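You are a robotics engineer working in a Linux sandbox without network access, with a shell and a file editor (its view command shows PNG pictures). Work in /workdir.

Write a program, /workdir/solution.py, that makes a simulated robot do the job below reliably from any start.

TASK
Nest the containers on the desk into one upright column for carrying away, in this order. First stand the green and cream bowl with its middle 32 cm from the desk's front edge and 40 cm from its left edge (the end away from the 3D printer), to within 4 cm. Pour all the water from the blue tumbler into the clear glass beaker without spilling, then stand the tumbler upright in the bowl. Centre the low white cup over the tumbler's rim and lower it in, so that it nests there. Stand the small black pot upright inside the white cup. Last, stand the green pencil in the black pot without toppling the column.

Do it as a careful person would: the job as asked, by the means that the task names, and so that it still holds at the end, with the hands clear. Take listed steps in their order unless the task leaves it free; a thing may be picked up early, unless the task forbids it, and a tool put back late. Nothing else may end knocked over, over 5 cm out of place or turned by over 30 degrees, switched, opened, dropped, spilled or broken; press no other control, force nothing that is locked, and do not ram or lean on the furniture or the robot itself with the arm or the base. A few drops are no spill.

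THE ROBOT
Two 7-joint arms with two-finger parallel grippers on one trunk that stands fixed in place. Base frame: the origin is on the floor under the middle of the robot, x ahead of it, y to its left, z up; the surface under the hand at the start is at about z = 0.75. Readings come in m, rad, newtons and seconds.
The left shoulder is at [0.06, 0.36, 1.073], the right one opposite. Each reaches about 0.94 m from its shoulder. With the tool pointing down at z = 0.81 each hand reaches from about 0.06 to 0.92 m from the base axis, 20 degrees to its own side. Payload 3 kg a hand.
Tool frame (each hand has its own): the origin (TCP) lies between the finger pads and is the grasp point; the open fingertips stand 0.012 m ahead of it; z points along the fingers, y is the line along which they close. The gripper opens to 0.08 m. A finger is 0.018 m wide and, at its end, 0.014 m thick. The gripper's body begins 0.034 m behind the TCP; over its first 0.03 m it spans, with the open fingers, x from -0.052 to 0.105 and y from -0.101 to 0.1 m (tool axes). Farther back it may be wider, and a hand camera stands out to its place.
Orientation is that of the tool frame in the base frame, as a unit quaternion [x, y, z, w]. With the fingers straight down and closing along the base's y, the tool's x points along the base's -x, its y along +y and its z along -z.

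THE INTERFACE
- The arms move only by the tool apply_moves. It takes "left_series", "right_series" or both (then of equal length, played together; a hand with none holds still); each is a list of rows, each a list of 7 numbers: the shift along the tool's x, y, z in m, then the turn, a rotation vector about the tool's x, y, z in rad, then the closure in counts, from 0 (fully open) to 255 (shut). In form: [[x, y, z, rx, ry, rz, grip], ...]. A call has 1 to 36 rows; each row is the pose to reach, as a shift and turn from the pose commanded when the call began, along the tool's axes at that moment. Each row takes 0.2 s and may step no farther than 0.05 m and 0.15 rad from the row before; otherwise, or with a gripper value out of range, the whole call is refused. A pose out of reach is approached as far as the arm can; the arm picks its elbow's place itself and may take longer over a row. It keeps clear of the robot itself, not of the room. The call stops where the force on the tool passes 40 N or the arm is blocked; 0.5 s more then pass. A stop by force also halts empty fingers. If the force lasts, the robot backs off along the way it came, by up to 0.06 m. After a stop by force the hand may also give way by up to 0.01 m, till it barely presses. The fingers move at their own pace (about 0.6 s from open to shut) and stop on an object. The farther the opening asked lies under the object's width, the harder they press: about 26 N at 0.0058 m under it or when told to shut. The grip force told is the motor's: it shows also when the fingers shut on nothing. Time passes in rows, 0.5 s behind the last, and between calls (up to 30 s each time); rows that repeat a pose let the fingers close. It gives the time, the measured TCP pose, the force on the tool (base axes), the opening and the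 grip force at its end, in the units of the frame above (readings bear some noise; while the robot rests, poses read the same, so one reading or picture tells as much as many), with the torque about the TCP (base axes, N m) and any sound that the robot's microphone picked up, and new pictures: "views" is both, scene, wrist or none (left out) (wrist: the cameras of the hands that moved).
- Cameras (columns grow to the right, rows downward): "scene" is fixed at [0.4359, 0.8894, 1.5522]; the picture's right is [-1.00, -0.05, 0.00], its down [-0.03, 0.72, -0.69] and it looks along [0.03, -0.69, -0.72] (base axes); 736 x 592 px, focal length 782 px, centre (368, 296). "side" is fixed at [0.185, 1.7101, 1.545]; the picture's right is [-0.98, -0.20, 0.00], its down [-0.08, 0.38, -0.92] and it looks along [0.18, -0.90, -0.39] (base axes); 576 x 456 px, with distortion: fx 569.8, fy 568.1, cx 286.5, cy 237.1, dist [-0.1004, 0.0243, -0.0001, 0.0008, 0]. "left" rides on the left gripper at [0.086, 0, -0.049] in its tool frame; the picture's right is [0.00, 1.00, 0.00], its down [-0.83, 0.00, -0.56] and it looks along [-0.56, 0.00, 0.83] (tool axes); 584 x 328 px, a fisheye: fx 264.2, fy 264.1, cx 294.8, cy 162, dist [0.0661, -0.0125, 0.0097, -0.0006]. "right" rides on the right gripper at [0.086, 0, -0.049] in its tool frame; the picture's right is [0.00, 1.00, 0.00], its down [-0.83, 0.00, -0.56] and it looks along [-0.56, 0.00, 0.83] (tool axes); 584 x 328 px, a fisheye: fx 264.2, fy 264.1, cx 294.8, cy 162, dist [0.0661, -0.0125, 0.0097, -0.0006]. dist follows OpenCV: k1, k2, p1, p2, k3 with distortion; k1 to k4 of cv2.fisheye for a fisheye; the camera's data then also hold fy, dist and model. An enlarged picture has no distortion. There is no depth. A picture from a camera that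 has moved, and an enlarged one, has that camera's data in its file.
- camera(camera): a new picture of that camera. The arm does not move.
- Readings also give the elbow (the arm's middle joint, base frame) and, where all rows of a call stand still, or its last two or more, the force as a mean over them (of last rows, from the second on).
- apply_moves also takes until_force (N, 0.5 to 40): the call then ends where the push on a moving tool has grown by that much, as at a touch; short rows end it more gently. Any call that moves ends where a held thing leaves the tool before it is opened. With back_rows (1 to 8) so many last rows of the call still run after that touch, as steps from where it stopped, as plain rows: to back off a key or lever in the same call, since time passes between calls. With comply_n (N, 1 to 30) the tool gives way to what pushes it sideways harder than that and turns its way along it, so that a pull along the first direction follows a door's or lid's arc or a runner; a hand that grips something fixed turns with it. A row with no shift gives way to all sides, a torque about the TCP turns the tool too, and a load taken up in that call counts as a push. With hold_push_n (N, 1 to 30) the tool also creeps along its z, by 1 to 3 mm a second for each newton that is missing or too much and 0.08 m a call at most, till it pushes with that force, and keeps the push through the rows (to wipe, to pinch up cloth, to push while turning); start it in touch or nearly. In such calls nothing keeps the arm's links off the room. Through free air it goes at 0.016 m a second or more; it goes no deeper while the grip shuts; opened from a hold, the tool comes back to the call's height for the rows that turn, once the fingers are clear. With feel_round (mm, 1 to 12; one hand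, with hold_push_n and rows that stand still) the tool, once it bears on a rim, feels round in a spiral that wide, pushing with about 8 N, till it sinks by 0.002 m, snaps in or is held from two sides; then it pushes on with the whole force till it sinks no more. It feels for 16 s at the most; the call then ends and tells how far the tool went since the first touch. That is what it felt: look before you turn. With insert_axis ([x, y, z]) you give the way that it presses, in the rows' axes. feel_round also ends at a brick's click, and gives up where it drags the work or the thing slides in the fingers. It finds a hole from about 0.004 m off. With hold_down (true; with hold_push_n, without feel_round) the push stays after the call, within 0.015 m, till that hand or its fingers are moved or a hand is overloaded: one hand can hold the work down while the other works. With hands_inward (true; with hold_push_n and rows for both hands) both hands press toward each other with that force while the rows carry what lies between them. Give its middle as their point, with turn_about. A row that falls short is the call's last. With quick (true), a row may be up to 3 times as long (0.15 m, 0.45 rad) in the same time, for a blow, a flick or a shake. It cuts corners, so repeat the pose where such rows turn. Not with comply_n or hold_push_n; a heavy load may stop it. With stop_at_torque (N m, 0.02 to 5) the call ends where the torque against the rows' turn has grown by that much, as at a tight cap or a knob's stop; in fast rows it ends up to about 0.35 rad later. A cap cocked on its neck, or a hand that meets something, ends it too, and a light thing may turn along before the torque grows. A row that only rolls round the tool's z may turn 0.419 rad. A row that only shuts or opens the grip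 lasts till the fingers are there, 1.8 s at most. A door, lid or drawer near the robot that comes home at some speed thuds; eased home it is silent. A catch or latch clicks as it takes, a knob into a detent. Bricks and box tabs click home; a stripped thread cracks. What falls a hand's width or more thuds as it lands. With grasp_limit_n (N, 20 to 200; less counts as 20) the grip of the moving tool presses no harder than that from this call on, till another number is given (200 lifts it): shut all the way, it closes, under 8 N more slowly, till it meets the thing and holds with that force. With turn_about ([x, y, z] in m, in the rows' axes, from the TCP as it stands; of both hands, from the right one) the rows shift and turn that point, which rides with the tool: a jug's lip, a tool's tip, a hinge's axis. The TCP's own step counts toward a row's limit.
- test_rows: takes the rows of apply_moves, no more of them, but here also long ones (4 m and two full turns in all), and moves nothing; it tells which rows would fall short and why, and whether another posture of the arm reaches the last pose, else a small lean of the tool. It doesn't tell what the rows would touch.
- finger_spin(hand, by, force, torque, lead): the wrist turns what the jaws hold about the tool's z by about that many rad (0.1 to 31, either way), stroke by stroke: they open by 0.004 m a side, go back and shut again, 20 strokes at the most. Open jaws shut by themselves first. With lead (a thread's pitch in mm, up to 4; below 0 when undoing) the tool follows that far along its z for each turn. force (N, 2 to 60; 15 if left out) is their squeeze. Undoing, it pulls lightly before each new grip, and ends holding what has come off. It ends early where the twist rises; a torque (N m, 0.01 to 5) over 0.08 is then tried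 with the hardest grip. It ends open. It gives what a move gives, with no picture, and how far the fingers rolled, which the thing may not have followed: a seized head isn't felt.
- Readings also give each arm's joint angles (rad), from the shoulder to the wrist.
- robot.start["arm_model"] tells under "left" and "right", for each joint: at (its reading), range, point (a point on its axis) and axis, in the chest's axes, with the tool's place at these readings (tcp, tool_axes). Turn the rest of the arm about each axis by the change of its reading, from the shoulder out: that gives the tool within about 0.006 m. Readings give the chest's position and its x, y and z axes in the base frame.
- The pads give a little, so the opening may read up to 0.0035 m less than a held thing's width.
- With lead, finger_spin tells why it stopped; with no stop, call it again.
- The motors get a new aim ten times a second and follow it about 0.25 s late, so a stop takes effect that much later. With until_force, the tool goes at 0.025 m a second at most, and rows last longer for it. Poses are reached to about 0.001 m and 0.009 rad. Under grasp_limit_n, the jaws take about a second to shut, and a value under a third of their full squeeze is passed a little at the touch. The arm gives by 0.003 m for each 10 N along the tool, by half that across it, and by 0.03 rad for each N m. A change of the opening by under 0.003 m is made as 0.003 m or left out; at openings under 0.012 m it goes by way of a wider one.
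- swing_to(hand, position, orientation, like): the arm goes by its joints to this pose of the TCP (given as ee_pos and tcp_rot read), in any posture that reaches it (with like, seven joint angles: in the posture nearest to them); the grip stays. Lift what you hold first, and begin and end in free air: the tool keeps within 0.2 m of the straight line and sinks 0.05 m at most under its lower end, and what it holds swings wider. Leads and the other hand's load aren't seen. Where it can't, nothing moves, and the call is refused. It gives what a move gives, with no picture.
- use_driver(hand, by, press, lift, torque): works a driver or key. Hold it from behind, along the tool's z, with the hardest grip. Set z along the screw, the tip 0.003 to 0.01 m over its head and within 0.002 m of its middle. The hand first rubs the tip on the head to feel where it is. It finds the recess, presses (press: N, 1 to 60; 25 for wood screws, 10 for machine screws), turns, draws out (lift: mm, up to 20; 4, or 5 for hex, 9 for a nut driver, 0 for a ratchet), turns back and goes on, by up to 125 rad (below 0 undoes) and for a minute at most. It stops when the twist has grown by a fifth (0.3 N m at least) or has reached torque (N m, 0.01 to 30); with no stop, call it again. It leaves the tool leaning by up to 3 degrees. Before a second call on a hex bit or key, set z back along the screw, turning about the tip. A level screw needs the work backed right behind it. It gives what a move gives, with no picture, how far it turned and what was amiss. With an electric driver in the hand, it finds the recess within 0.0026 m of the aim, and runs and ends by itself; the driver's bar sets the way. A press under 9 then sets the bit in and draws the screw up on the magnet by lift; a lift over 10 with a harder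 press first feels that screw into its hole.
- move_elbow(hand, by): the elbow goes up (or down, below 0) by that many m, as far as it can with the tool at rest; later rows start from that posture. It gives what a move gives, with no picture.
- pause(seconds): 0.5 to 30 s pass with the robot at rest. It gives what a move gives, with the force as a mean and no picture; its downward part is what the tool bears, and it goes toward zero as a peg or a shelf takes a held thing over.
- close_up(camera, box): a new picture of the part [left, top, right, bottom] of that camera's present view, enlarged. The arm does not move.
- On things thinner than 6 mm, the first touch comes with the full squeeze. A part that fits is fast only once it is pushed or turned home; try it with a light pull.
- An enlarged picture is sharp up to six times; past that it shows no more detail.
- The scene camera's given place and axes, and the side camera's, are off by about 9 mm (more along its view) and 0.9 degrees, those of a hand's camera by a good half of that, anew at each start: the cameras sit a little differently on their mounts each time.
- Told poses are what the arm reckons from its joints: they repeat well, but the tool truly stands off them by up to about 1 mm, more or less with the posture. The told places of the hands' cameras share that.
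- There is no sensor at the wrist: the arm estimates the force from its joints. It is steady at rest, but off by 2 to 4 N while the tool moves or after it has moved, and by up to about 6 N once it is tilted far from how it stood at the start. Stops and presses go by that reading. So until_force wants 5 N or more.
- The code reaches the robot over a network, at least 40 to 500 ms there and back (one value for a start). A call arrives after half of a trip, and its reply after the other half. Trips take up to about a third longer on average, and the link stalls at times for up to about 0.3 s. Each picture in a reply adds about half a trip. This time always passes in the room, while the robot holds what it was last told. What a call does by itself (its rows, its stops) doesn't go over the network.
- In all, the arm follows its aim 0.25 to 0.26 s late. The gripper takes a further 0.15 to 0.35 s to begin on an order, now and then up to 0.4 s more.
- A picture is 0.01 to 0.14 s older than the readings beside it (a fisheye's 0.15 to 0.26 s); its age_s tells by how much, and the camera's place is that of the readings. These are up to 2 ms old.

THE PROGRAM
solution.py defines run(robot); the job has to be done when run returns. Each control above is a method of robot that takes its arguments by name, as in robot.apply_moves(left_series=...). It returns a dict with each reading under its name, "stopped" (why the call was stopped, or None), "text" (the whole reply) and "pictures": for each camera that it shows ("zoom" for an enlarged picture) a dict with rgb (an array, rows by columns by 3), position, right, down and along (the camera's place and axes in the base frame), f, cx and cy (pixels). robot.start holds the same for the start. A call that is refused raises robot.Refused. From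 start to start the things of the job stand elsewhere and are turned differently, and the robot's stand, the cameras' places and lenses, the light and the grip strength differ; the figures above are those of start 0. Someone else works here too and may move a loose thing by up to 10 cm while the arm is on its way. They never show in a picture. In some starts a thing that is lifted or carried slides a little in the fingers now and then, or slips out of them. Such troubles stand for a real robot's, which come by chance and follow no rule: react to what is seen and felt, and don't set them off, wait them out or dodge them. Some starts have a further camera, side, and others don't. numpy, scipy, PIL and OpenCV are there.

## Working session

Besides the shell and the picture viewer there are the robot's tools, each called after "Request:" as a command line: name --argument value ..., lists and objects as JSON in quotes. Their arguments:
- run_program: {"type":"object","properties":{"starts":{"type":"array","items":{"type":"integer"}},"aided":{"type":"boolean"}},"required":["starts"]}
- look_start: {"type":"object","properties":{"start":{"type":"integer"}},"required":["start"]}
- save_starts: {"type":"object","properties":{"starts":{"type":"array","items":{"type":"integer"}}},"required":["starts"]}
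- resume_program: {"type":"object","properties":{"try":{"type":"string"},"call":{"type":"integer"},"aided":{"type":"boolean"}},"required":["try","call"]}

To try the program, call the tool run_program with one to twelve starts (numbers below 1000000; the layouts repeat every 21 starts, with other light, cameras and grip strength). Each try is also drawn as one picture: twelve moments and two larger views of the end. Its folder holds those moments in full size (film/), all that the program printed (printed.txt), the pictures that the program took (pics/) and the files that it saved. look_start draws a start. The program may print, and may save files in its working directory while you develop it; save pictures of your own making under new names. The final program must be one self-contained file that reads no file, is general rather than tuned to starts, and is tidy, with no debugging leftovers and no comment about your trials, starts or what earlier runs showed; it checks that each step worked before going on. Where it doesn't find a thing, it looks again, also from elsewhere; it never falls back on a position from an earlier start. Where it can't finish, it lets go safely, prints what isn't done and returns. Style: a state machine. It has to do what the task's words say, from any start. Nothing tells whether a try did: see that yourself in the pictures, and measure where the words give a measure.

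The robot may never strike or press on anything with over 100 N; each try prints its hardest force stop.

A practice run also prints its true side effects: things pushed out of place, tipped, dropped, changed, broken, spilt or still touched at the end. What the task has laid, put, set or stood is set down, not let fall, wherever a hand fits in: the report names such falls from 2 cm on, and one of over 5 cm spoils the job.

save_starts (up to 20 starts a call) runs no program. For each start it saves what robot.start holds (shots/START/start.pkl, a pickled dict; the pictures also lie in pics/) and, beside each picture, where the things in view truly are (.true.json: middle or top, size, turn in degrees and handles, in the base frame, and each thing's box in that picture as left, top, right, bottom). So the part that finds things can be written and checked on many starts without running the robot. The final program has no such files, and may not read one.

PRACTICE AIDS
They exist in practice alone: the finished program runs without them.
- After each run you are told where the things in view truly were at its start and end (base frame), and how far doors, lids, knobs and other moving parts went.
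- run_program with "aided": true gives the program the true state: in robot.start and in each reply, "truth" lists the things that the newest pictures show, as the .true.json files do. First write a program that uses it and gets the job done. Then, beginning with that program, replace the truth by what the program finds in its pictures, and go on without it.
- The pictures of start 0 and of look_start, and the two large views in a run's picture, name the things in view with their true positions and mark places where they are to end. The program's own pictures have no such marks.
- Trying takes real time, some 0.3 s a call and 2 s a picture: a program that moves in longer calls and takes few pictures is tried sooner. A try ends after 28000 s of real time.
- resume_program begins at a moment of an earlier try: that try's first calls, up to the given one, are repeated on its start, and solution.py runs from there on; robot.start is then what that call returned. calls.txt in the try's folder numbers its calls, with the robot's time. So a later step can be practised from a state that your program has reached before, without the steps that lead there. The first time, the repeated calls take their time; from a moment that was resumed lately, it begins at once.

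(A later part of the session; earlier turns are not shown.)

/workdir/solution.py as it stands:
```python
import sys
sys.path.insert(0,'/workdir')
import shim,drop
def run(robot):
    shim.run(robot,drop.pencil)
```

Request:
run_program --starts '[302,305,310,311,312,315,400,402,404,406,411,415]' --aided true

```text
start 302: the program ran to its end; ended at 419 s after 187 calls; force stops 0; side effects: none; picture: runs/027_start302/film.png
truly, at the start (base frame, m): bowl middle [0.827, -0.093, 0.783], turned 25.0 degrees; black desk top top [0.7, 0.12, 0.75], turned -90.0 degrees; water tumbler middle [0.513, 0.314, 0.798], turned 15.0 degrees; lab beaker middle [0.77, 0.448, 0.797], turned 128.0 degrees; bowl top [0.827, -0.093, 0.754], turned 25.0 degrees; desiccant cup middle [0.636, 0.207, 0.773], turned -82.0 degrees; printed pot middle [0.508, 0.205, 0.779], turned 97.0 degrees; silica cup top [0.636, 0.207, 0.754], turned -82.0 degrees; pencil middle [0.627, -0.124, 0.754], turned -108.0 degrees; tool stand top [0.508, 0.205, 0.754], turned 97.0 degrees; print head lead middle [0.666, -0.309, 1.046]; spray button middle [0.628, -0.19, 0.858], slid to -0.0 (shut 0.0, open 0.004); gantry end stop middle [0.713, -0.274, 0.886], slid to -0.0 (shut 0.0, open 0.002); gantry lead middle [0.811, -0.269, 0.896]; print head middle [0.638, -0.378, 0.925], slid to 0.0 (shut 0.0, open 0.17); filament middle [0.656, -0.474, 1.144]
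truly, at the end (base frame, m): bowl middle [0.718, 0.108, 0.783], turned 62.0 degrees; black desk top top [0.7, 0.12, 0.75], turned -90.0 degrees; water tumbler middle [0.718, 0.105, 0.802], turned -30.0 degrees; lab beaker middle [0.77, 0.448, 0.797], turned 128.0 degrees; bowl top [0.718, 0.108, 0.754], turned 62.0 degrees; desiccant cup middle [0.718, 0.105, 0.825], turned -82.0 degrees; printed pot middle [0.72, 0.104, 0.835], turned 97.0 degrees; silica cup top [0.718, 0.105, 0.806], turned -82.0 degrees; pencil middle [0.718, 0.117, 0.867], turned -83.0 degrees; tool stand top [0.72, 0.104, 0.81], turned 97.0 degrees; filament middle [0.656, -0.474, 1.144]
truly, parts that move: spray button slides from 0 (shut) to 4 (open) mm: -0 at the start, -0 to -0 on the way, -0 at the end; gantry end stop slides from 0 (shut) to 2 (open) mm: -0 at the start, -0 to -0 on the way, -0 at the end; print head slides from 0 (shut) to 170 (open) mm: 0 at the start, 0 to 0 on the way, 0 at the end; head end stop slides from 0 (shut) to 2 (open) mm: -0 at the start, -0 to -0 on the way, -0 at the end; printer power switch turns from -12 (shut) to 12 (open) degrees: -12 at the start, -12 to -12 on the way, -12 at the end; right box flap turns from 0 (shut) to 255 (open) degrees: 246 at the start, 246 to 246 on the way, 246 at the end
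stacked 5

start 305: the program ran to its end; ended at 423 s after 186 calls; force stops 0; side effects: none; picture: runs/027_start305/film.png
truly, at the start (base frame, m): bowl middle [0.762, -0.053, 0.783], turned -90.0 degrees; black desk top top [0.65, 0.12, 0.75], turned -90.0 degrees; water tumbler middle [0.529, 0.166, 0.798], turned 73.0 degrees; lab beaker middle [0.513, 0.292, 0.797], turned 17.0 degrees; bowl top [0.762, -0.053, 0.754], turned -90.0 degrees; desiccant cup middle [0.425, 0.073, 0.773], turned -70.0 degrees; printed pot middle [0.505, -0.129, 0.779], turned 19.0 degrees; silica cup top [0.425, 0.073, 0.754], turned -70.0 degrees; pencil middle [0.577, -0.124, 0.754], turned -108.0 degrees; tool stand top [0.505, -0.129, 0.754], turned 19.0 degrees; print head lead middle [0.616, -0.309, 1.046]; filament middle [0.606, -0.474, 1.144]; print head middle [0.588, -0.378, 0.925], slid to 0.0 (shut 0.0, open 0.17); printer gantry middle [0.639, -0.408, 0.941], slid to -0.0 (shut 0.0, open 0.2); gantry end stop middle [0.663, -0.274, 0.886], slid to -0.0 (shut 0.0, open 0.002); spray button middle [0.578, -0.19, 0.858], slid to -0.0 (shut 0.0, open 0.004)
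truly, at the end (base frame, m): bowl middle [0.673, 0.099, 0.783], turned -133.0 degrees; black desk top top [0.65, 0.12, 0.75], turned -90.0 degrees; water tumbler middle [0.672, 0.099, 0.802], turned 56.0 degrees; lab beaker middle [0.513, 0.292, 0.797], turned 17.0 degrees; bowl top [0.673, 0.099, 0.754], turned -133.0 degrees; desiccant cup middle [0.672, 0.099, 0.825], turned -73.0 degrees; printed pot middle [0.673, 0.097, 0.835], turned 21.0 degrees; silica cup top [0.672, 0.098, 0.806], turned -73.0 degrees; pencil middle [0.663, 0.105, 0.868], turned -33.0 degrees; tool stand top [0.674, 0.097, 0.81], turned 21.0 degrees; filament middle [0.606, -0.474, 1.144]; home key middle [0.471, -0.627, 0.803], slid to -0.0 (shut 0.0, open 0.002); file key middle [0.471, -0.659, 0.803], slid to -0.0 (shut 0.0, open 0.002); print key middle [0.489, -0.627, 0.811], slid to -0.0 (shut 0.0, open 0.002); preheat key middle [0.489, -0.659, 0.811], slid to -0.0 (shut 0.0, open 0.002)
truly, parts that move: print head slides from 0 (shut) to 170 (open) mm: 0 at the start, 0 to 0 on the way, 0 at the end; printer gantry slides from 0 (shut) to 200 (open) mm: -0 at the start, -0 to -0 on the way, -0 at the end; gantry end stop slides from 0 (shut) to 2 (open) mm: -0 at the start, -0 to -0 on the way, -0 at the end; spray button slides from 0 (shut) to 4 (open) mm: -0 at the start, -0 to -0 on the way, -0 at the end; home key slides from 0 (shut) to 2 (open) mm: -0 at the start, -0 to -0 on the way, -0 at the end; file key slides from 0 (shut) to 2 (open) mm: -0 at the start, -0 to -0 on the way, -0 at the end; print key slides from 0 (shut) to 2 (open) mm: -0 at the start, -0 to -0 on the way, -0 at the end; preheat key slides from 0 (shut) to 2 (open) mm: -0 at the start, -0 to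 -0 on the way, -0 at the end
stacked 5

start 310: the program ran to its end; ended at 433 s after 189 calls; force stops 0; side effects: none; picture: runs/027_start310/film.png
truly, at the start (base frame, m): bowl middle [0.744, -0.032, 0.783], turned 114.0 degrees; black desk top top [0.65, 0.02, 0.75], turned -90.0 degrees; water tumbler middle [0.548, 0.174, 0.798], turned -22.0 degrees; lab beaker middle [0.435, 0.197, 0.797], turned 26.0 degrees; bowl top [0.744, -0.032, 0.754], turned 114.0 degrees; desiccant cup middle [0.543, -0.004, 0.773], turned 76.0 degrees; printed pot middle [0.425, -0.003, 0.779], turned -3.0 degrees; silica cup top [0.543, -0.004, 0.754], turned 76.0 degrees; pencil middle [0.577, -0.224, 0.754], turned -108.0 degrees; tool stand top [0.425, -0.003, 0.754], turned -3.0 degrees; print head lead middle [0.615, -0.409, 1.046]; spray button middle [0.578, -0.29, 0.858], slid to -0.0 (shut 0.0, open 0.004); gantry end stop middle [0.663, -0.374, 0.886], slid to -0.0 (shut 0.0, open 0.002); print head middle [0.588, -0.478, 0.925], slid to 0.0 (shut 0.0, open 0.17); filament middle [0.606, -0.574, 1.144]; printer gantry middle [0.639, -0.508, 0.941], slid to -0.0 (shut 0.0, open 0.2)
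truly, at the end (base frame, m): bowl middle [0.674, 0.006, 0.783], turned 135.0 degrees; black desk top top [0.65, 0.02, 0.75], turned -90.0 degrees; water tumbler middle [0.674, 0.006, 0.802], turned -96.0 degrees; lab beaker middle [0.435, 0.197, 0.797], turned 26.0 degrees; bowl top [0.674, 0.006, 0.754], turned 135.0 degrees; desiccant cup middle [0.674, 0.006, 0.825], turned 84.0 degrees; printed pot middle [0.675, 0.008, 0.835], turned -4.0 degrees; silica cup top [0.674, 0.006, 0.806], turned 84.0 degrees; pencil middle [0.684, 0.001, 0.868], turned 128.0 degrees; tool stand top [0.675, 0.008, 0.81], turned -4.0 degrees; filament middle [0.606, -0.574, 1.144]; taped box flap middle [0.523, 0.737, 0.878], turned to 238.0 degrees (shut 0.0, open 255.0); home key middle [0.471, -0.727, 0.803], slid to -0.0 (shut 0.0, open 0.002); print head lead middle [0.615, -0.409, 1.046]; print head middle [0.588, -0.478, 0.925], slid to 0.0 (shut 0.0, open 0.17)
truly, parts that move: spray button slides from 0 (shut) to 4 (open) mm: -0 at the start, -0 to -0 on the way, -0 at the end; gantry end stop slides from 0 (shut) to 2 (open) mm: -0 at the start, -0 to -0 on the way, -0 at the end; print head slides from 0 (shut) to 170 (open) mm: 0 at the start, 0 to 0 on the way, 0 at the end; printer gantry slides from 0 (shut) to 200 (open) mm: -0 at the start, -0 to -0 on the way, -0 at the end; right box flap turns from 0 (shut) to 255 (open) degrees: 246 at the start, 246 to 246 on the way, 246 at the end; home key slides from 0 (shut) to 2 (open) mm: -0 at the start, -0 to -0 on the way, -0 at the end; taped box flap turns from 0 (shut) to 255 (open) degrees: 238 at the start, 238 to 238 on the way, 238 at the end; print key slides from 0 (shut) to 2 (open) mm: -0 at the start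, -0 to -0 on the way, -0 at the end
stacked 5

start 311: the program ran to its end; ended at 410 s after 189 calls; force stops 0; side effects: none; picture: runs/027_start311/film.png
truly, at the start (base frame, m): bowl middle [0.775, -0.13, 0.783], turned 161.0 degrees; black desk top top [0.65, 0.07, 0.75], turned -90.0 degrees; water tumbler middle [0.444, 0.231, 0.798], turned 165.0 degrees; lab beaker middle [0.742, 0.271, 0.797], turned 98.0 degrees; bowl top [0.775, -0.13, 0.754], turned 161.0 degrees; desiccant cup middle [0.549, 0.019, 0.773], turned -140.0 degrees; printed pot middle [0.456, 0.046, 0.779], turned -71.0 degrees; silica cup top [0.549, 0.019, 0.754], turned -140.0 degrees; pencil middle [0.577, -0.174, 0.754], turned -108.0 degrees; tool stand top [0.456, 0.046, 0.754], turned -71.0 degrees; print head lead middle [0.616, -0.359, 1.046]; spray button middle [0.578, -0.24, 0.858], slid to -0.0 (shut 0.0, open 0.004); gantry end stop middle [0.663, -0.324, 0.886], slid to -0.0 (shut 0.0, open 0.002); print head middle [0.588, -0.428, 0.925], slid to 0.0 (shut 0.0, open 0.17); filament middle [0.606, -0.524, 1.144]; printer gantry middle [0.64, -0.458, 0.941], slid to -0.0 (shut 0.0, open 0.2)
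truly, at the end (base frame, m): bowl middle [0.682, 0.061, 0.783], turned 171.0 degrees; black desk top top [0.65, 0.07, 0.75], turned -90.0 degrees; water tumbler middle [0.682, 0.061, 0.802], turned 105.0 degrees; lab beaker middle [0.742, 0.271, 0.797], turned 98.0 degrees; bowl top [0.682, 0.061, 0.754], turned 171.0 degrees; desiccant cup middle [0.682, 0.061, 0.834], turned -140.0 degrees; printed pot middle [0.682, 0.06, 0.844], turned -71.0 degrees; silica cup top [0.682, 0.061, 0.815], turned -140.0 degrees; pencil middle [0.677, 0.049, 0.877], turned 69.0 degrees; tool stand top [0.682, 0.06, 0.819], turned -71.0 degrees; filament middle [0.606, -0.524, 1.144]; home key middle [0.471, -0.677, 0.803], slid to -0.0 (shut 0.0, open 0.002); taped box flap middle [0.523, 0.787, 0.878], turned to 238.0 degrees (shut 0.0, open 255.0); print key middle [0.489, -0.677, 0.811], slid to -0.0 (shut 0.0, open 0.002); file key middle [0.471, -0.709, 0.803], slid to -0.0 (shut 0.0, open 0.002); preheat key middle [0.489, -0.709, 0.811], slid to -0.0 (shut 0.0, open 0.002)
truly, parts that move: spray button slides from 0 (shut) to 4 (open) mm: -0 at the start, -0 to -0 on the way, -0 at the end; gantry end stop slides from 0 (shut) to 2 (open) mm: -0 at the start, -0 to -0 on the way, -0 at the end; print head slides from 0 (shut) to 170 (open) mm: 0 at the start, 0 to 0 on the way, 0 at the end; printer gantry slides from 0 (shut) to 200 (open) mm: -0 at the start, -0 to -0 on the way, -0 at the end; home key slides from 0 (shut) to 2 (open) mm: -0 at the start, -0 to -0 on the way, -0 at the end; print key slides from 0 (shut) to 2 (open) mm: -0 at the start, -0 to -0 on the way, -0 at the end; file key slides from 0 (shut) to 2 (open) mm: -0 at the start, -0 to -0 on the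 way, -0 at the end; preheat key slides from 0 (shut) to 2 (open) mm: -0 at the start, -0 to -0 on the way, -0 at the end
stacked 5

start 312: the program ran to its end; ended at 342 s after 175 calls; force stops 0; side effects: none; picture: runs/027_start312/film.png
truly, at the start (base frame, m): bowl middle [0.773, -0.176, 0.783], turned -170.0 degrees; black desk top top [0.7, 0.07, 0.75], turned -90.0 degrees; water tumbler middle [0.586, 0.251, 0.798], turned 151.0 degrees; lab beaker middle [0.758, 0.22, 0.797], turned 3.0 degrees; bowl top [0.773, -0.176, 0.754], turned -170.0 degrees; desiccant cup middle [0.623, 0.024, 0.773], turned -16.0 degrees; printed pot middle [0.534, -0.043, 0.779], turned -153.0 degrees; silica cup top [0.623, 0.024, 0.754], turned -16.0 degrees; pencil middle [0.627, -0.174, 0.754], turned -108.0 degrees; tool stand top [0.534, -0.043, 0.754], turned -153.0 degrees; print head lead middle [0.666, -0.359, 1.046]; spray button middle [0.628, -0.24, 0.858], slid to -0.0 (shut 0.0, open 0.004); print head middle [0.638, -0.428, 0.925], slid to 0.0 (shut 0.0, open 0.17); spray bottle middle [0.628, -0.24, 0.798], turned -142.0 degrees; filament middle [0.656, -0.524, 1.144]; printer gantry middle [0.689, -0.458, 0.941], slid to -0.0 (shut 0.0, open 0.2)
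truly, at the end (base frame, m): bowl middle [0.714, 0.047, 0.783], turned -145.0 degrees; black desk top top [0.7, 0.07, 0.75], turned -90.0 degrees; water tumbler middle [0.714, 0.048, 0.802], turned 106.0 degrees; lab beaker middle [0.758, 0.22, 0.797], turned 3.0 degrees; bowl top [0.714, 0.047, 0.754], turned -145.0 degrees; desiccant cup middle [0.714, 0.048, 0.825], turned -22.0 degrees; printed pot middle [0.715, 0.047, 0.835], turned -152.0 degrees; silica cup top [0.715, 0.048, 0.806], turned -22.0 degrees; pencil middle [0.714, 0.034, 0.868], turned 86.0 degrees; tool stand top [0.715, 0.047, 0.81], turned -152.0 degrees; filament middle [0.656, -0.524, 1.144]
truly, parts that move: spray button slides from 0 (shut) to 4 (open) mm: -0 at the start, -0 to -0 on the way, -0 at the end; print head slides from 0 (shut) to 170 (open) mm: 0 at the start, 0 to 0 on the way, 0 at the end; printer gantry slides from 0 (shut) to 200 (open) mm: -0 at the start, -0 to -0 on the way, -0 at the end; gantry end stop slides from 0 (shut) to 2 (open) mm: -0 at the start, -0 to -0 on the way, -0 at the end; head end stop slides from 0 (shut) to 2 (open) mm: -0 at the start, -0 to -0 on the way, -0 at the end; printer power switch turns from -12 (shut) to 12 (open) degrees: -12 at the start, -12 to -12 on the way, -12 at the end
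stacked 5

start 315: the program ran to its end; ended at 518 s after 228 calls; force stops 0; side effects: none; picture: runs/027_start315/film.png
truly, at the start (base frame, m): bowl middle [0.789, 0.045, 0.783], turned 177.0 degrees; black desk top top [0.65, 0.12, 0.75], turned -90.0 degrees; water tumbler middle [0.421, 0.335, 0.798], turned 41.0 degrees; lab beaker middle [0.735, 0.394, 0.797], turned 110.0 degrees; bowl top [0.789, 0.045, 0.754], turned 177.0 degrees; desiccant cup middle [0.691, -0.171, 0.773], turned 67.0 degrees; printed pot middle [0.497, 0.116, 0.779], turned -82.0 degrees; silica cup top [0.691, -0.171, 0.754], turned 67.0 degrees; pencil middle [0.577, -0.124, 0.754], turned -108.0 degrees; tool stand top [0.497, 0.116, 0.754], turned -82.0 degrees; print head lead middle [0.616, -0.309, 1.046]; spray button middle [0.578, -0.19, 0.858], slid to -0.0 (shut 0.0, open 0.004); gantry end stop middle [0.663, -0.274, 0.886], slid to -0.0 (shut 0.0, open 0.002); gantry lead middle [0.761, -0.268, 0.896]; parts bin middle [0.963, -0.062, 1.262], turned -90.0 degrees; spray bottle middle [0.578, -0.19, 0.798], turned -142.0 degrees
truly, at the end (base frame, m): bowl middle [0.667, 0.1, 0.783], turned 174.0 degrees; black desk top top [0.65, 0.12, 0.75], turned -90.0 degrees; water tumbler middle [0.666, 0.1, 0.802], turned -33.0 degrees; lab beaker middle [0.735, 0.394, 0.797], turned 110.0 degrees; bowl top [0.667, 0.1, 0.754], turned 174.0 degrees; desiccant cup middle [0.666, 0.1, 0.825], turned 70.0 degrees; printed pot middle [0.666, 0.1, 0.836], turned -81.0 degrees; silica cup top [0.666, 0.099, 0.807], turned 70.0 degrees; pencil middle [0.664, 0.113, 0.868], turned -77.0 degrees; tool stand top [0.666, 0.1, 0.811], turned -81.0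 degrees; filament middle [0.606, -0.474, 1.144]; home key middle [0.471, -0.627, 0.803], slid to -0.0 (shut 0.0, open 0.002); file key middle [0.471, -0.659, 0.803], slid to -0.0 (shut 0.0, open 0.002); print key middle [0.489, -0.627, 0.811], slid to -0.0 (shut 0.0, open 0.002); preheat key middle [0.489, -0.659, 0.811], slid to -0.0 (shut 0.0, open 0.002)
truly, parts that move: spray button slides from 0 (shut) to 4 (open) mm: -0 at the start, -0 to -0 on the way, -0 at the end; gantry end stop slides from 0 (shut) to 2 (open) mm: -0 at the start, -0 to -0 on the way, -0 at the end; home key slides from 0 (shut) to 2 (open) mm: -0 at the start, -0 to -0 on the way, -0 at the end; file key slides from 0 (shut) to 2 (open) mm: -0 at the start, -0 to -0 on the way, -0 at the end; preheat key slides from 0 (shut) to 2 (open) mm: -0 at the start, -0 to -0 on the way, -0 at the end; print head slides from 0 (shut) to 170 (open) mm: 0 at the start, 0 to 0 on the way, 0 at the end; head end stop slides from 0 (shut) to 2 (open) mm: -0 at the start, -0 to -0 on the way, -0 at the end; print key slides from 0 (shut) to 2 (open) mm: -0 at the start, -0 to -0 on the way, -0 at the end
stacked 5

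start 400: the program ran to its end; ended at 566 s after 240 calls; force stops 0; side effects: none; picture: runs/027_start400/film.png
truly, at the start (base frame, m): bowl middle [0.701, -0.179, 0.783], turned -1.0 degrees; black desk top top [0.65, 0.02, 0.75], turned -90.0 degrees; water tumbler middle [0.437, 0.123, 0.798], turned 118.0 degrees; lab beaker middle [0.419, 0.248, 0.797], turned 30.0 degrees; bowl top [0.701, -0.179, 0.754], turned -1.0 degrees; desiccant cup middle [0.634, 0.007, 0.773], turned -75.0 degrees; printed pot middle [0.582, 0.132, 0.779], turned 163.0 degrees; silica cup top [0.634, 0.007, 0.754], turned -75.0 degrees; pencil middle [0.577, -0.224, 0.754], turned -108.0 degrees; tool stand top [0.582, 0.132, 0.754], turned 163.0 degrees; print head lead middle [0.615, -0.409, 1.046]; spray button middle [0.578, -0.29, 0.858], slid to -0.0 (shut 0.0, open 0.004); gantry end stop middle [0.663, -0.374, 0.886], slid to -0.0 (shut 0.0, open 0.002); spray bottle middle [0.578, -0.29, 0.798], turned -142.0 degrees; print head middle [0.588, -0.478, 0.925], slid to 0.0 (shut 0.0, open 0.17); gantry lead middle [0.761, -0.369, 0.896]
truly, at the end (base frame, m): bowl middle [0.676, -0.001, 0.783], turned -26.0 degrees; black desk top top [0.65, 0.02, 0.75], turned -90.0 degrees; water tumbler middle [0.677, -0.003, 0.802], turned 96.0 degrees; lab beaker middle [0.422, 0.27, 0.797], turned 26.0 degrees; bowl top [0.676, -0.001, 0.754], turned -26.0 degrees; desiccant cup middle [0.677, -0.002, 0.832], turned -78.0 degrees; printed pot middle [0.678, -0.002, 0.842], turned 162.0 degrees; silica cup top [0.677, -0.002, 0.813], turned -78.0 degrees; pencil middle [0.666, 0.001, 0.876], turned 1.0 degrees; tool stand top [0.678, -0.001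, 0.817], turned 162.0 degrees; filament middle [0.606, -0.574, 1.144]; taped box flap middle [0.523, 0.737, 0.878], turned to 238.0 degrees (shut 0.0, open 255.0); home key middle [0.471, -0.727, 0.803], slid to -0.0 (shut 0.0, open 0.002); print key middle [0.489, -0.727, 0.811], slid to -0.0 (shut 0.0, open 0.002); print head middle [0.588, -0.478, 0.925], slid to 0.0 (shut 0.0, open 0.17); print head lead middle [0.615, -0.409, 1.046]
truly, parts that move: spray button slides from 0 (shut) to 4 (open) mm: -0 at the start, -0 to -0 on the way, -0 at the end; gantry end stop slides from 0 (shut) to 2 (open) mm: -0 at the start, -0 to -0 on the way, -0 at the end; print head slides from 0 (shut) to 170 (open) mm: 0 at the start, 0 to 0 on the way, 0 at the end; right box flap turns from 0 (shut) to 255 (open) degrees: 246 at the start, 246 to 246 on the way, 246 at the end; home key slides from 0 (shut) to 2 (open) mm: -0 at the start, -0 to -0 on the way, -0 at the end; taped box flap turns from 0 (shut) to 255 (open) degrees: 238 at the start, 238 to 238 on the way, 238 at the end; print key slides from 0 (shut) to 2 (open) mm: -0 at the start, -0 to -0 on the way, -0 at the end; printer power switch turns from -12 (shut) to 12 (open) degrees: -12 at the start, -12 to -12 on the way, -12 at the end
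stacked 5

start 402: the program ran to its end; ended at 509 s after 205 calls; force stops 0; side effects: none; picture: runs/027_start402/film.png
truly, at the start (base frame, m): bowl middle [0.752, 0.015, 0.783], turned 14.0 degrees; black desk top top [0.6, 0.12, 0.75], turned -90.0 degrees; water tumbler middle [0.349, 0.006, 0.798], turned -7.0 degrees; lab beaker middle [0.448, 0.095, 0.797], turned 78.0 degrees; bowl top [0.752, 0.015, 0.754], turned 14.0 degrees; desiccant cup middle [0.592, 0.094, 0.773], turned -179.0 degrees; printed pot middle [0.415, 0.27, 0.779], turned -150.0 degrees; silica cup top [0.592, 0.094, 0.754], turned -179.0 degrees; pencil middle [0.527, -0.124, 0.754], turned -108.0 degrees; tool stand top [0.415, 0.27, 0.754], turned -150.0 degrees; print head lead middle [0.566, -0.309, 1.046]; spray button middle [0.528, -0.19, 0.858], slid to -0.0 (shut 0.0, open 0.004); filament middle [0.556, -0.474, 1.144]; print head middle [0.538, -0.378, 0.925], slid to 0.0 (shut 0.0, open 0.17); gantry end stop middle [0.613, -0.274, 0.886], slid to -0.0 (shut 0.0, open 0.002); printer gantry middle [0.589, -0.408, 0.941], slid to -0.0 (shut 0.0, open 0.2)
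truly, at the end (base frame, m): bowl middle [0.621, 0.102, 0.783], turned -1.0 degrees; black desk top top [0.6, 0.12, 0.75], turned -90.0 degrees; water tumbler middle [0.621, 0.103, 0.802], turned -7.0 degrees; lab beaker middle [0.448, 0.095, 0.797], turned 78.0 degrees; bowl top [0.621, 0.102, 0.754], turned -1.0 degrees; desiccant cup middle [0.621, 0.103, 0.825], turned 173.0 degrees; printed pot middle [0.621, 0.1, 0.835], turned -150.0 degrees; silica cup top [0.622, 0.103, 0.806], turned 173.0 degrees; pencil middle [0.632, 0.094, 0.868], turned 151.0 degrees; tool stand top [0.621, 0.1, 0.81], turned -150.0 degrees; filament middle [0.556, -0.474, 1.144]; home key middle [0.421, -0.627, 0.803], slid to -0.0 (shut 0.0, open 0.002); print key middle [0.439, -0.627, 0.811], slid to -0.0 (shut 0.0, open 0.002); file key middle [0.421, -0.659, 0.803], slid to -0.0 (shut 0.0, open 0.002); preheat key middle [0.439, -0.659, 0.811], slid to -0.0 (shut 0.0, open 0.002); taped box flap middle [0.473, 0.837, 0.878], turned to 238.0 degrees (shut 0.0, open 255.0)
truly, parts that move: spray button slides from 0 (shut) to 4 (open) mm: -0 at the start, -0 to -0 on the way, -0 at the end; print head slides from 0 (shut) to 170 (open) mm: 0 at the start, 0 to 0 on the way, 0 at the end; gantry end stop slides from 0 (shut) to 2 (open) mm: -0 at the start, -0 to -0 on the way, -0 at the end; printer gantry slides from 0 (shut) to 200 (open) mm: -0 at the start, -0 to -0 on the way, -0 at the end; home key slides from 0 (shut) to 2 (open) mm: -0 at the start, -0 to -0 on the way, -0 at the end; print key slides from 0 (shut) to 2 (open) mm: -0 at the start, -0 to -0 on the way, -0 at the end; file key slides from 0 (shut) to 2 (open) mm: -0 at the start, -0 to -0 on the way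, -0 at the end; preheat key slides from 0 (shut) to 2 (open) mm: -0 at the start, -0 to -0 on the way, -0 at the end
stacked 5

start 404: the program ran to its end; ended at 706 s after 345 calls; force stops 0; side effects: none; picture: runs/027_start404/film.png
truly, at the start (base frame, m): bowl middle [0.662, -0.063, 0.783], turned 81.0 degrees; black desk top top [0.6, 0.07, 0.75], turned -90.0 degrees; water tumbler middle [0.577, 0.214, 0.798], turned 13.0 degrees; lab beaker middle [0.784, 0.106, 0.797], turned -78.0 degrees; bowl top [0.662, -0.063, 0.754], turned 81.0 degrees; desiccant cup middle [0.508, 0.003, 0.773], turned -22.0 degrees; printed pot middle [0.494, 0.136, 0.779], turned 177.0 degrees; silica cup top [0.508, 0.003, 0.754], turned -22.0 degrees; pencil middle [0.527, -0.174, 0.754], turned -108.0 degrees; tool stand top [0.494, 0.136, 0.754], turned 177.0 degrees; print head lead middle [0.566, -0.359, 1.046]; rubber foot middle [0.86, -0.143, 1.242], turned -90.0 degrees; spray button middle [0.528, -0.24, 0.858], slid to -0.0 (shut 0.0, open 0.004); nut bag middle [0.897, -0.124, 1.252], turned -90.0 degrees; gantry end stop middle [0.613, -0.324, 0.886], slid to -0.0 (shut 0.0, open 0.002); gantry lead middle [0.711, -0.319, 0.896]
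truly, at the end (base frame, m): bowl middle [0.634, 0.05, 0.783], turned 126.0 degrees; black desk top top [0.6, 0.07, 0.75], turned -90.0 degrees; water tumbler middle [0.633, 0.048, 0.802], turned -8.0 degrees; lab beaker middle [0.784, 0.106, 0.797], turned -78.0 degrees; bowl top [0.634, 0.05, 0.754], turned 126.0 degrees; desiccant cup middle [0.633, 0.049, 0.833], turned -22.0 degrees; printed pot middle [0.637, 0.05, 0.844], turned 178.0 degrees; silica cup top [0.633, 0.049, 0.815], turned -22.0 degrees; pencil middle [0.63, 0.019, 0.86], turned 116.0 degrees; tool stand top [0.638, 0.051, 0.819], turned 178.0 degrees; filament middle [0.556, -0.524, 1.144]; taped box flap middle [0.473, 0.787, 0.878], turned to 238.0 degrees (shut 0.0, open 255.0); home key middle [0.421, -0.677, 0.803], slid to -0.0 (shut 0.0, open 0.002); print key middle [0.439, -0.677, 0.811], slid to -0.0 (shut 0.0, open 0.002); file key middle [0.421, -0.709, 0.803], slid to -0.0 (shut 0.0, open 0.002); preheat key middle [0.439, -0.709, 0.811], slid to -0.0 (shut 0.0, open 0.002)
truly, parts that move: spray button slides from 0 (shut) to 4 (open) mm: -0 at the start, -0 to -0 on the way, -0 at the end; gantry end stop slides from 0 (shut) to 2 (open) mm: -0 at the start, -0 to -0 on the way, -0 at the end; home key slides from 0 (shut) to 2 (open) mm: -0 at the start, -0 to -0 on the way, -0 at the end; print key slides from 0 (shut) to 2 (open) mm: -0 at the start, -0 to -0 on the way, -0 at the end; file key slides from 0 (shut) to 2 (open) mm: -0 at the start, -0 to -0 on the way, -0 at the end; taped box flap turns from 0 (shut) to 255 (open) degrees: 238 at the start, 238 to 238 on the way, 238 at the end; preheat key slides from 0 (shut) to 2 (open) mm: -0 at the start, -0 to -0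 on the way, -0 at the end; head end stop slides from 0 (shut) to 2 (open) mm: -0 at the start, -0 to -0 on the way, -0 at the end
stacked 4

start 406: the program ran to its end; ended at 434 s after 183 calls; force stops 0; side effects: none; picture: runs/027_start406/film.png
truly, at the start (base frame, m): bowl middle [0.753, -0.072, 0.783], turned -65.0 degrees; black desk top top [0.65, 0.02, 0.75], turned -90.0 degrees; water tumbler middle [0.423, 0.146, 0.798], turned -158.0 degrees; lab beaker middle [0.688, 0.318, 0.797], turned -150.0 degrees; bowl top [0.753, -0.072, 0.754], turned -65.0 degrees; desiccant cup middle [0.492, -0.027, 0.773], turned -115.0 degrees; printed pot middle [0.478, -0.291, 0.779], turned 152.0 degrees; silica cup top [0.492, -0.027, 0.754], turned -115.0 degrees; pencil middle [0.577, -0.224, 0.754], turned -108.0 degrees; tool stand top [0.478, -0.291, 0.754], turned 152.0 degrees; print head lead middle [0.615, -0.409, 1.046]; spray button middle [0.578, -0.29, 0.858], slid to -0.0 (shut 0.0, open 0.004); gantry end stop middle [0.663, -0.374, 0.886], slid to -0.0 (shut 0.0, open 0.002); print head middle [0.588, -0.478, 0.925], slid to 0.0 (shut 0.0, open 0.17); spray bottle middle [0.578, -0.29, 0.798], turned -142.0 degrees; filament middle [0.606, -0.574, 1.144]
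truly, at the end (base frame, m): bowl middle [0.683, -0.012, 0.783], turned -58.0 degrees; black desk top top [0.65, 0.02, 0.75], turned -90.0 degrees; water tumbler middle [0.685, -0.01, 0.802], turned 144.0 degrees; lab beaker middle [0.688, 0.318, 0.797], turned -150.0 degrees; bowl top [0.683, -0.012, 0.754], turned -58.0 degrees; desiccant cup middle [0.685, -0.01, 0.825], turned -113.0 degrees; printed pot middle [0.689, -0.011, 0.835], turned 137.0 degrees; silica cup top [0.684, -0.01, 0.806], turned -113.0 degrees; pencil middle [0.694, 0.001, 0.868], turned -123.0 degrees; tool stand top [0.688, -0.011, 0.81], turned 137.0 degrees; filament middle [0.606, -0.574, 1.144]; taped box flap middle [0.523, 0.737, 0.878], turned to 238.0 degrees (shut 0.0, open 255.0); print head lead middle [0.615, -0.409, 1.046]; home key middle [0.471, -0.727, 0.803], slid to -0.0 (shut 0.0, open 0.002); print head middle [0.588, -0.478, 0.925], slid to 0.0 (shut 0.0, open 0.17)
truly, parts that move: spray button slides from 0 (shut) to 4 (open) mm: -0 at the start, -0 to -0 on the way, -0 at the end; gantry end stop slides from 0 (shut) to 2 (open) mm: -0 at the start, -0 to -0 on the way, -0 at the end; print head slides from 0 (shut) to 170 (open) mm: 0 at the start, 0 to 0 on the way, 0 at the end; home key slides from 0 (shut) to 2 (open) mm: -0 at the start, -0 to -0 on the way, -0 at the end; taped box flap turns from 0 (shut) to 255 (open) degrees: 238 at the start, 238 to 238 on the way, 238 at the end; print key slides from 0 (shut) to 2 (open) mm: -0 at the start, -0 to -0 on the way, -0 at the end; printer power switch turns from -12 (shut) to 12 (open) degrees: -12 at the start, -12 to -12 on the way, -12 at the end
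stacked 5

start 411: the program ran to its end; ended at 438 s after 198 calls; force stops 0; side effects: none; picture: runs/027_start411/film.png
truly, at the start (base frame, m): bowl middle [0.767, -0.096, 0.783], turned 172.0 degrees; black desk top top [0.65, 0.12, 0.75], turned -90.0 degrees; water tumbler middle [0.427, 0.171, 0.798], turned 91.0 degrees; lab beaker middle [0.61, 0.292, 0.797], turned -82.0 degrees; bowl top [0.767, -0.096, 0.754], turned 172.0 degrees; desiccant cup middle [0.582, 0.05, 0.773], turned 174.0 degrees; printed pot middle [0.504, -0.056, 0.779], turned 159.0 degrees; silica cup top [0.582, 0.05, 0.754], turned 174.0 degrees; pencil middle [0.577, -0.124, 0.754], turned -108.0 degrees; tool stand top [0.504, -0.056, 0.754], turned 159.0 degrees; print head lead middle [0.616, -0.309, 1.046]; spray button middle [0.578, -0.19, 0.858], slid to -0.0 (shut 0.0, open 0.004); gantry end stop middle [0.663, -0.274, 0.886], slid to -0.0 (shut 0.0, open 0.002); filament middle [0.606, -0.474, 1.144]; print head middle [0.588, -0.378, 0.925], slid to 0.0 (shut 0.0, open 0.17); printer gantry middle [0.639, -0.408, 0.941], slid to -0.0 (shut 0.0, open 0.2)
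truly, at the end (base frame, m): bowl middle [0.669, 0.101, 0.783], turned 173.0 degrees; black desk top top [0.65, 0.12, 0.75], turned -90.0 degrees; water tumbler middle [0.673, 0.103, 0.802], turned 72.0 degrees; lab beaker middle [0.61, 0.292, 0.797], turned -82.0 degrees; bowl top [0.669, 0.101, 0.754], turned 173.0 degrees; desiccant cup middle [0.673, 0.103, 0.833], turned -177.0 degrees; printed pot middle [0.668, 0.105, 0.843], turned 143.0 degrees; silica cup top [0.673, 0.103, 0.814], turned -177.0 degrees; pencil middle [0.666, 0.092, 0.875], turned 83.0 degrees; tool stand top [0.668, 0.105, 0.818], turned 143.0 degrees; filament middle [0.606, -0.474, 1.144]; home key middle [0.471, -0.627, 0.803], slid to -0.0 (shut 0.0, open 0.002); file key middle [0.471, -0.659, 0.803], slid to -0.0 (shut 0.0, open 0.002); print key middle [0.489, -0.627, 0.811], slid to -0.0 (shut 0.0, open 0.002); preheat key middle [0.489, -0.659, 0.811], slid to -0.0 (shut 0.0, open 0.002)
truly, parts that move: spray button slides from 0 (shut) to 4 (open) mm: -0 at the start, -0 to -0 on the way, -0 at the end; gantry end stop slides from 0 (shut) to 2 (open) mm: -0 at the start, -0 to -0 on the way, -0 at the end; print head slides from 0 (shut) to 170 (open) mm: 0 at the start, 0 to 0 on the way, 0 at the end; printer gantry slides from 0 (shut) to 200 (open) mm: -0 at the start, -0 to -0 on the way, -0 at the end; home key slides from 0 (shut) to 2 (open) mm: -0 at the start, -0 to -0 on the way, -0 at the end; file key slides from 0 (shut) to 2 (open) mm: -0 at the start, -0 to -0 on the way, -0 at the end; print key slides from 0 (shut) to 2 (open) mm: -0 at the start, -0 to -0 on the way, -0 at the end; preheat key slides from 0 (shut) to 2 (open) mm: -0 at the start, -0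 to -0 on the way, -0 at the end
stacked 5

start 415: the program ran to its end; ended at 393 s after 186 calls; force stops 0; side effects: none; picture: runs/027_start415/film.png
truly, at the start (base frame, m): bowl middle [0.744, -0.032, 0.783], turned 114.0 degrees; black desk top top [0.65, 0.02, 0.75], turned -90.0 degrees; water tumbler middle [0.548, 0.174, 0.798], turned -22.0 degrees; lab beaker middle [0.435, 0.197, 0.797], turned 26.0 degrees; bowl top [0.744, -0.032, 0.754], turned 114.0 degrees; desiccant cup middle [0.543, -0.004, 0.773], turned 76.0 degrees; printed pot middle [0.425, -0.003, 0.779], turned -3.0 degrees; silica cup top [0.543, -0.004, 0.754], turned 76.0 degrees; pencil middle [0.577, -0.224, 0.754], turned -108.0 degrees; tool stand top [0.425, -0.003, 0.754], turned -3.0 degrees; print head lead middle [0.615, -0.409, 1.046]; spray button middle [0.578, -0.29, 0.858], slid to -0.0 (shut 0.0, open 0.004); gantry end stop middle [0.663, -0.374, 0.886], slid to -0.0 (shut 0.0, open 0.002); print head middle [0.588, -0.478, 0.925], slid to 0.0 (shut 0.0, open 0.17); gantry lead middle [0.761, -0.369, 0.896]; printer gantry middle [0.639, -0.508, 0.941], slid to -0.0 (shut 0.0, open 0.2)
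truly, at the end (base frame, m): bowl middle [0.674, 0.003, 0.783], turned 135.0 degrees; black desk top top [0.65, 0.02, 0.75], turned -90.0 degrees; water tumbler middle [0.674, 0.004, 0.802], turned -97.0 degrees; lab beaker middle [0.435, 0.197, 0.797], turned 26.0 degrees; bowl top [0.674, 0.003, 0.754], turned 135.0 degrees; desiccant cup middle [0.674, 0.005, 0.825], turned 83.0 degrees; printed pot middle [0.674, 0.004, 0.835], turned -2.0 degrees; silica cup top [0.673, 0.005, 0.806], turned 83.0 degrees; pencil middle [0.681, 0.014, 0.868], turned -133.0 degrees; tool stand top [0.673, 0.005, 0.81], turned -2.0 degrees; filament middle [0.606, -0.574, 1.144]; taped box flap middle [0.523, 0.737, 0.878], turned to 238.0 degrees (shut 0.0, open 255.0); print head lead middle [0.615, -0.409, 1.046]; home key middle [0.471, -0.727, 0.803], slid to -0.0 (shut 0.0, open 0.002)
truly, parts that move: spray button slides from 0 (shut) to 4 (open) mm: -0 at the start, -0 to -0 on the way, -0 at the end; gantry end stop slides from 0 (shut) to 2 (open) mm: -0 at the start, -0 to -0 on the way, -0 at the end; print head slides from 0 (shut) to 170 (open) mm: 0 at the start, 0 to 0 on the way, 0 at the end; printer gantry slides from 0 (shut) to 200 (open) mm: -0 at the start, -0 to -0 on the way, -0 at the end; home key slides from 0 (shut) to 2 (open) mm: -0 at the start, -0 to -0 on the way, -0 at the end; taped box flap turns from 0 (shut) to 255 (open) degrees: 238 at the start, 238 to 238 on the way, 238 at the end; print key slides from 0 (shut) to 2 (open) mm: -0 at the start, -0 to -0 on the way, -0 at the end; printer power switch turns from -12 (shut) to 12 (open) degrees: -12 at the start, -12 to -12 on the way, -12 at the end
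stacked 5
```

```bash
cd /workdir; cp solution_024.py solution.py; for n in 302 305 310 311 312 315 400 402 404 406 411 415; do echo "== $n"; sed -n '/^STAND_PENCIL/,$p' runs/027_start$n/log.txt | grep -E "^[A-Z]|setback|SWING|MISAIM|swung|standing pencil|thud|MOVED pencil" | sed -E 's/\| bow.* pot (\S+) pen (\S+).*/pot \1 pen \2/; s/ +/ /g' | cut -c1-150 | tr '\n' ';' | fold -w 2500; echo; done
```

```text
== 302
STAND_PENCIL; SWING 13.0; swung 23.8 312.3 274.1; setback: the pencil slid in the fingers;RECOVER;SURVEY; eyes standing pencil in=False pot [-2,3,0] pen -;STAND_PENCIL; swung 0.0 311.8 309.9; ** MOVED pencil [0.719, 0.107, 0.874] -> [0.718, 0.117, 0.867] tilt 74;INSPECT; eyes standing pencil in=True m=0.81 off=8.5 lean=28 true tilt=74 pot [-3,3,1] pen [-1,-1,0];DONE;The column stands.;
== 305
STAND_PENCIL; SWING 13.0; swung 14.8 298.9 272.8; setback: the pencil slid in the fingers;RECOVER;SURVEY; eyes standing pencil in=False pot [-2,3,0] pen -;STAND_PENCIL; swung 0.0 44.1 44.1; ** MOVED pencil [0.671, 0.1, 0.874] -> [0.664, 0.106, 0.873] tilt 95; ** MOVED pencil [0.664, 0.106, 0.873] -> [0.663, 0.105, 0.868] tilt 106;INSPECT; eyes standing pencil in=True m=0.64 off=5.8 lean=26 true tilt=106 pot [-3,2,1] pen [2,-2,-1];DONE;The column stands.;
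== 310
STAND_PENCIL; SWING 9.0; swung 15.1 59.0 75.4; setback: the pencil slid in the fingers;RECOVER;SURVEY; eyes standing pencil in=False pot [-1,1,0] pen -;STAND_PENCIL; swung 0.8 59.6 60.2; ** MOVED pencil [0.674, 0.007, 0.874] -> [0.679, -0.006, 0.871] tilt 104; ** MOVED pencil [0.679, -0.006, 0.871] -> [0.684, 0.001, 0.868] tilt 113;INSPECT; eyes standing pencil in=True m=0.89 off=12.9 lean=21 true tilt=113 pot [-2,-2,1] pen [2,0,0];DONE;The column stands.;
== 311
STAND_PENCIL; SWING 13.0; swung 22.9 302.2 270.9; setback: the pencil slid in the fingers;RECOVER;SURVEY; eyes standing pencil in=False pot [1,1,-8] pen -;STAND_PENCIL; swung 0.0 301.7 302.6; ** MOVED pencil [0.682, 0.061, 0.882] -> [0.687, 0.059, 0.882] tilt 95; ** MOVED pencil [0.687, 0.059, 0.882] -> [0.677, 0.049, 0.877] tilt 86;INSPECT; eyes standing pencil in=True m=0.83 off=7.9 lean=24 true tilt=86 pot [2,1,-8] pen [1,6,-9];DONE;The column stands.;
== 312
STAND_PENCIL; SWING 5.0; swung 5.6 66.3 72.2; ** MOVED pencil [0.714, 0.048, 0.874] -> [0.713, 0.035, 0.871] tilt 107; ** MOVED pencil [0.713, 0.035, 0.871] -> [0.714, 0.034, 0.868] tilt 116;INSPECT; eyes standing pencil in=True m=0.76 off=9.4 lean=27 true tilt=116 pot [-1,1,1] pen [-1,3,1];DONE;The column stands.;
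== 315
STAND_PENCIL; SWING 5.0; swung 9.0 296.9 283.3; setback: the pencil slid in the fingers;RECOVER;SURVEY; eyes standing pencil in=False pot [0,0,0] pen -;STAND_PENCIL; swung 9.0 65.9 79.3; setback: the pencil slid in the fingers;RECOVER; setback: the left arm stopped: stopped in row 30 (left hand): the held thing left the tool; the commanded pose is now the measured one;RECOVER;SURVEY; eyes standing pencil in=False pot [0,0,0] pen -;STAND_PENCIL; swung 0.0 70.4 70.3; ** MOVED pencil [0.666, 0.1, 0.874] -> [0.663, 0.113, 0.871] tilt 77; ** MOVED pencil [0.663, 0.113, 0.871] -> [0.664, 0.113, 0.868] tilt 74;INSPECT; eyes standing pencil in=True m=0.86 off=14.5 lean=21 true tilt=74 pot [-1,-1,0] pen [0,2,0];DONE;The column stands.;
== 400
STAND_PENCIL; MISAIM [ 0.0016 -0.0234 0. ]; swung 0.8 56.5 57.2;INSPECT; eyes standing pencil in=False m=0.94 off=22.7 lean=4 true tilt=89 pot [-3,2,-6] pen [-2,1,-5]; setback: the column is not seen whole;RECOVER;SURVEY;STAND_PENCIL; swung 0.0 141.0 120.7; ** MOVED pencil [0.678, 0.001, 0.881] -> [0.666, 0.001, 0.876] tilt 94;INSPECT; eyes standing pencil in=True m=0.93 off=8.2 lean=27 true tilt=94 pot [-2,2,-6] pen [5,6,-7];DONE;The column stands.;
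== 402
STAND_PENCIL; MISAIM [0.0108 0.0209 0. ]; swung 0.7 305.3 303.5; ** MOVED pencil [0.629, 0.124, 0.87] -> [0.634, 0.121, 0.87] tilt 85; ** MOVED pencil [0.634, 0.121, 0.87] -> [0.651, 0.107, 0.857] tilt 56;INSPECT; eyes standing pencil in=False m=0.86 off=35.1 lean=41 true tilt=56 pot [-2,1,0] pen [-3,0,0]; setback: the column is not seen whole;RECOVER;SURVEY;STAND_PENCIL; swung 0.0 111.5 110.2; ** MOVED pencil [0.62, 0.102, 0.873] -> [0.632, 0.094, 0.868] tilt 65;INSPECT; eyes standing pencil in=True m=0.90 off=13.9 lean=23 true tilt=65 pot [-2,1,1] pen [0,0,-1];DONE;The column stands.;
== 404
STAND_PENCIL; MISAIM [-0.02 -0.0124 0. ]; swung 0.0 287.5 285.9; ** MOVED pencil [0.614, 0.037, 0.877] -> [0.618, 0.032, 0.877] tilt 93; ** MOVED pencil [0.618, 0.032, 0.877] -> [0.63, 0.019, 0.86] tilt 110;INSPECT; eyes standing pencil in=False m=0.86 off=35.6 lean=40 true tilt=110 pot [-2,-1,-8] pen [2,-1,0]; setback: the column is not seen whole;RECOVER;SURVEY;STAND_PENCIL; setback: the pencil is not where it was;RECOVER;SURVEY;STAND_PENCIL; setback: the pencil is not where it was;RECOVER;SURVEY;STAND_PENCIL; setback: the pencil is not where it was;RECOVER;SURVEY;STAND_PENCIL; setback: the right arm has no clear way;RECOVER;SURVEY;STAND_PENCIL; setback: the pencil is not where it was;RECOVER;SURVEY;STAND_PENCIL; setback: the pencil is not where it was;GIVE_UP;Not done: the pencil is not in the column.;
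== 406
STAND_PENCIL; MISAIM [0.0235 0.0003 0. ]; swung 0.8 59.2 59.3; setback: the pencil met something on the way down;RECOVER;SURVEY; eyes standing pencil in=False pot [-3,1,1] pen -;STAND_PENCIL; swung 0.8 61.1 61.0; ** MOVED pencil [0.687, -0.01, 0.874] -> [0.694, 0.001, 0.868] tilt 73;INSPECT; eyes standing pencil in=True m=0.89 off=11.2 lean=25 true tilt=73 pot [-4,1,1] pen [-1,-1,0];DONE;The column stands.;
== 411
STAND_PENCIL; MISAIM [0.0229 0.0053 0. ]; swung 0.7 293.6 291.7; ** MOVED pencil [0.692, 0.107, 0.877] -> [0.695, 0.085, 0.874] tilt 111; ** MOVED pencil [0.695, 0.085, 0.874] -> [0.687, 0.078, 0.861] tilt 133;INSPECT; eyes standing pencil in=False m=0.90 off=29.4 lean=40 true tilt=133 pot [3,-3,-7] pen [-1,1,2]; setback: the column is not seen whole;RECOVER;SURVEY;STAND_PENCIL; swung 0.0 106.8 106.1; ** MOVED pencil [0.668, 0.103, 0.88] -> [0.666, 0.092, 0.875] tilt 116;INSPECT; eyes standing pencil in=True m=0.89 off=5.5 lean=27 true tilt=116 pot [1,-3,-7] pen [-2,6,-8];DONE;The column stands.;
== 415
STAND_PENCIL; MISAIM [ 0.0154 -0.0177 0. ]; swung 0.0 62.8 62.2; setback: the pencil met something on the way down;RECOVER;SURVEY; eyes standing pencil in=False pot [-1,1,1] pen -;STAND_PENCIL; swung 0.8 62.7 63.2; ** MOVED pencil [0.673, 0.005, 0.874] -> [0.681, 0.014, 0.868] tilt 83;INSPECT; eyes standing pencil in=True m=0.90 off=12.1 lean=23 true tilt=83 pot [-1,0,1] pen [0,1,0];DONE;The column stands.;
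```

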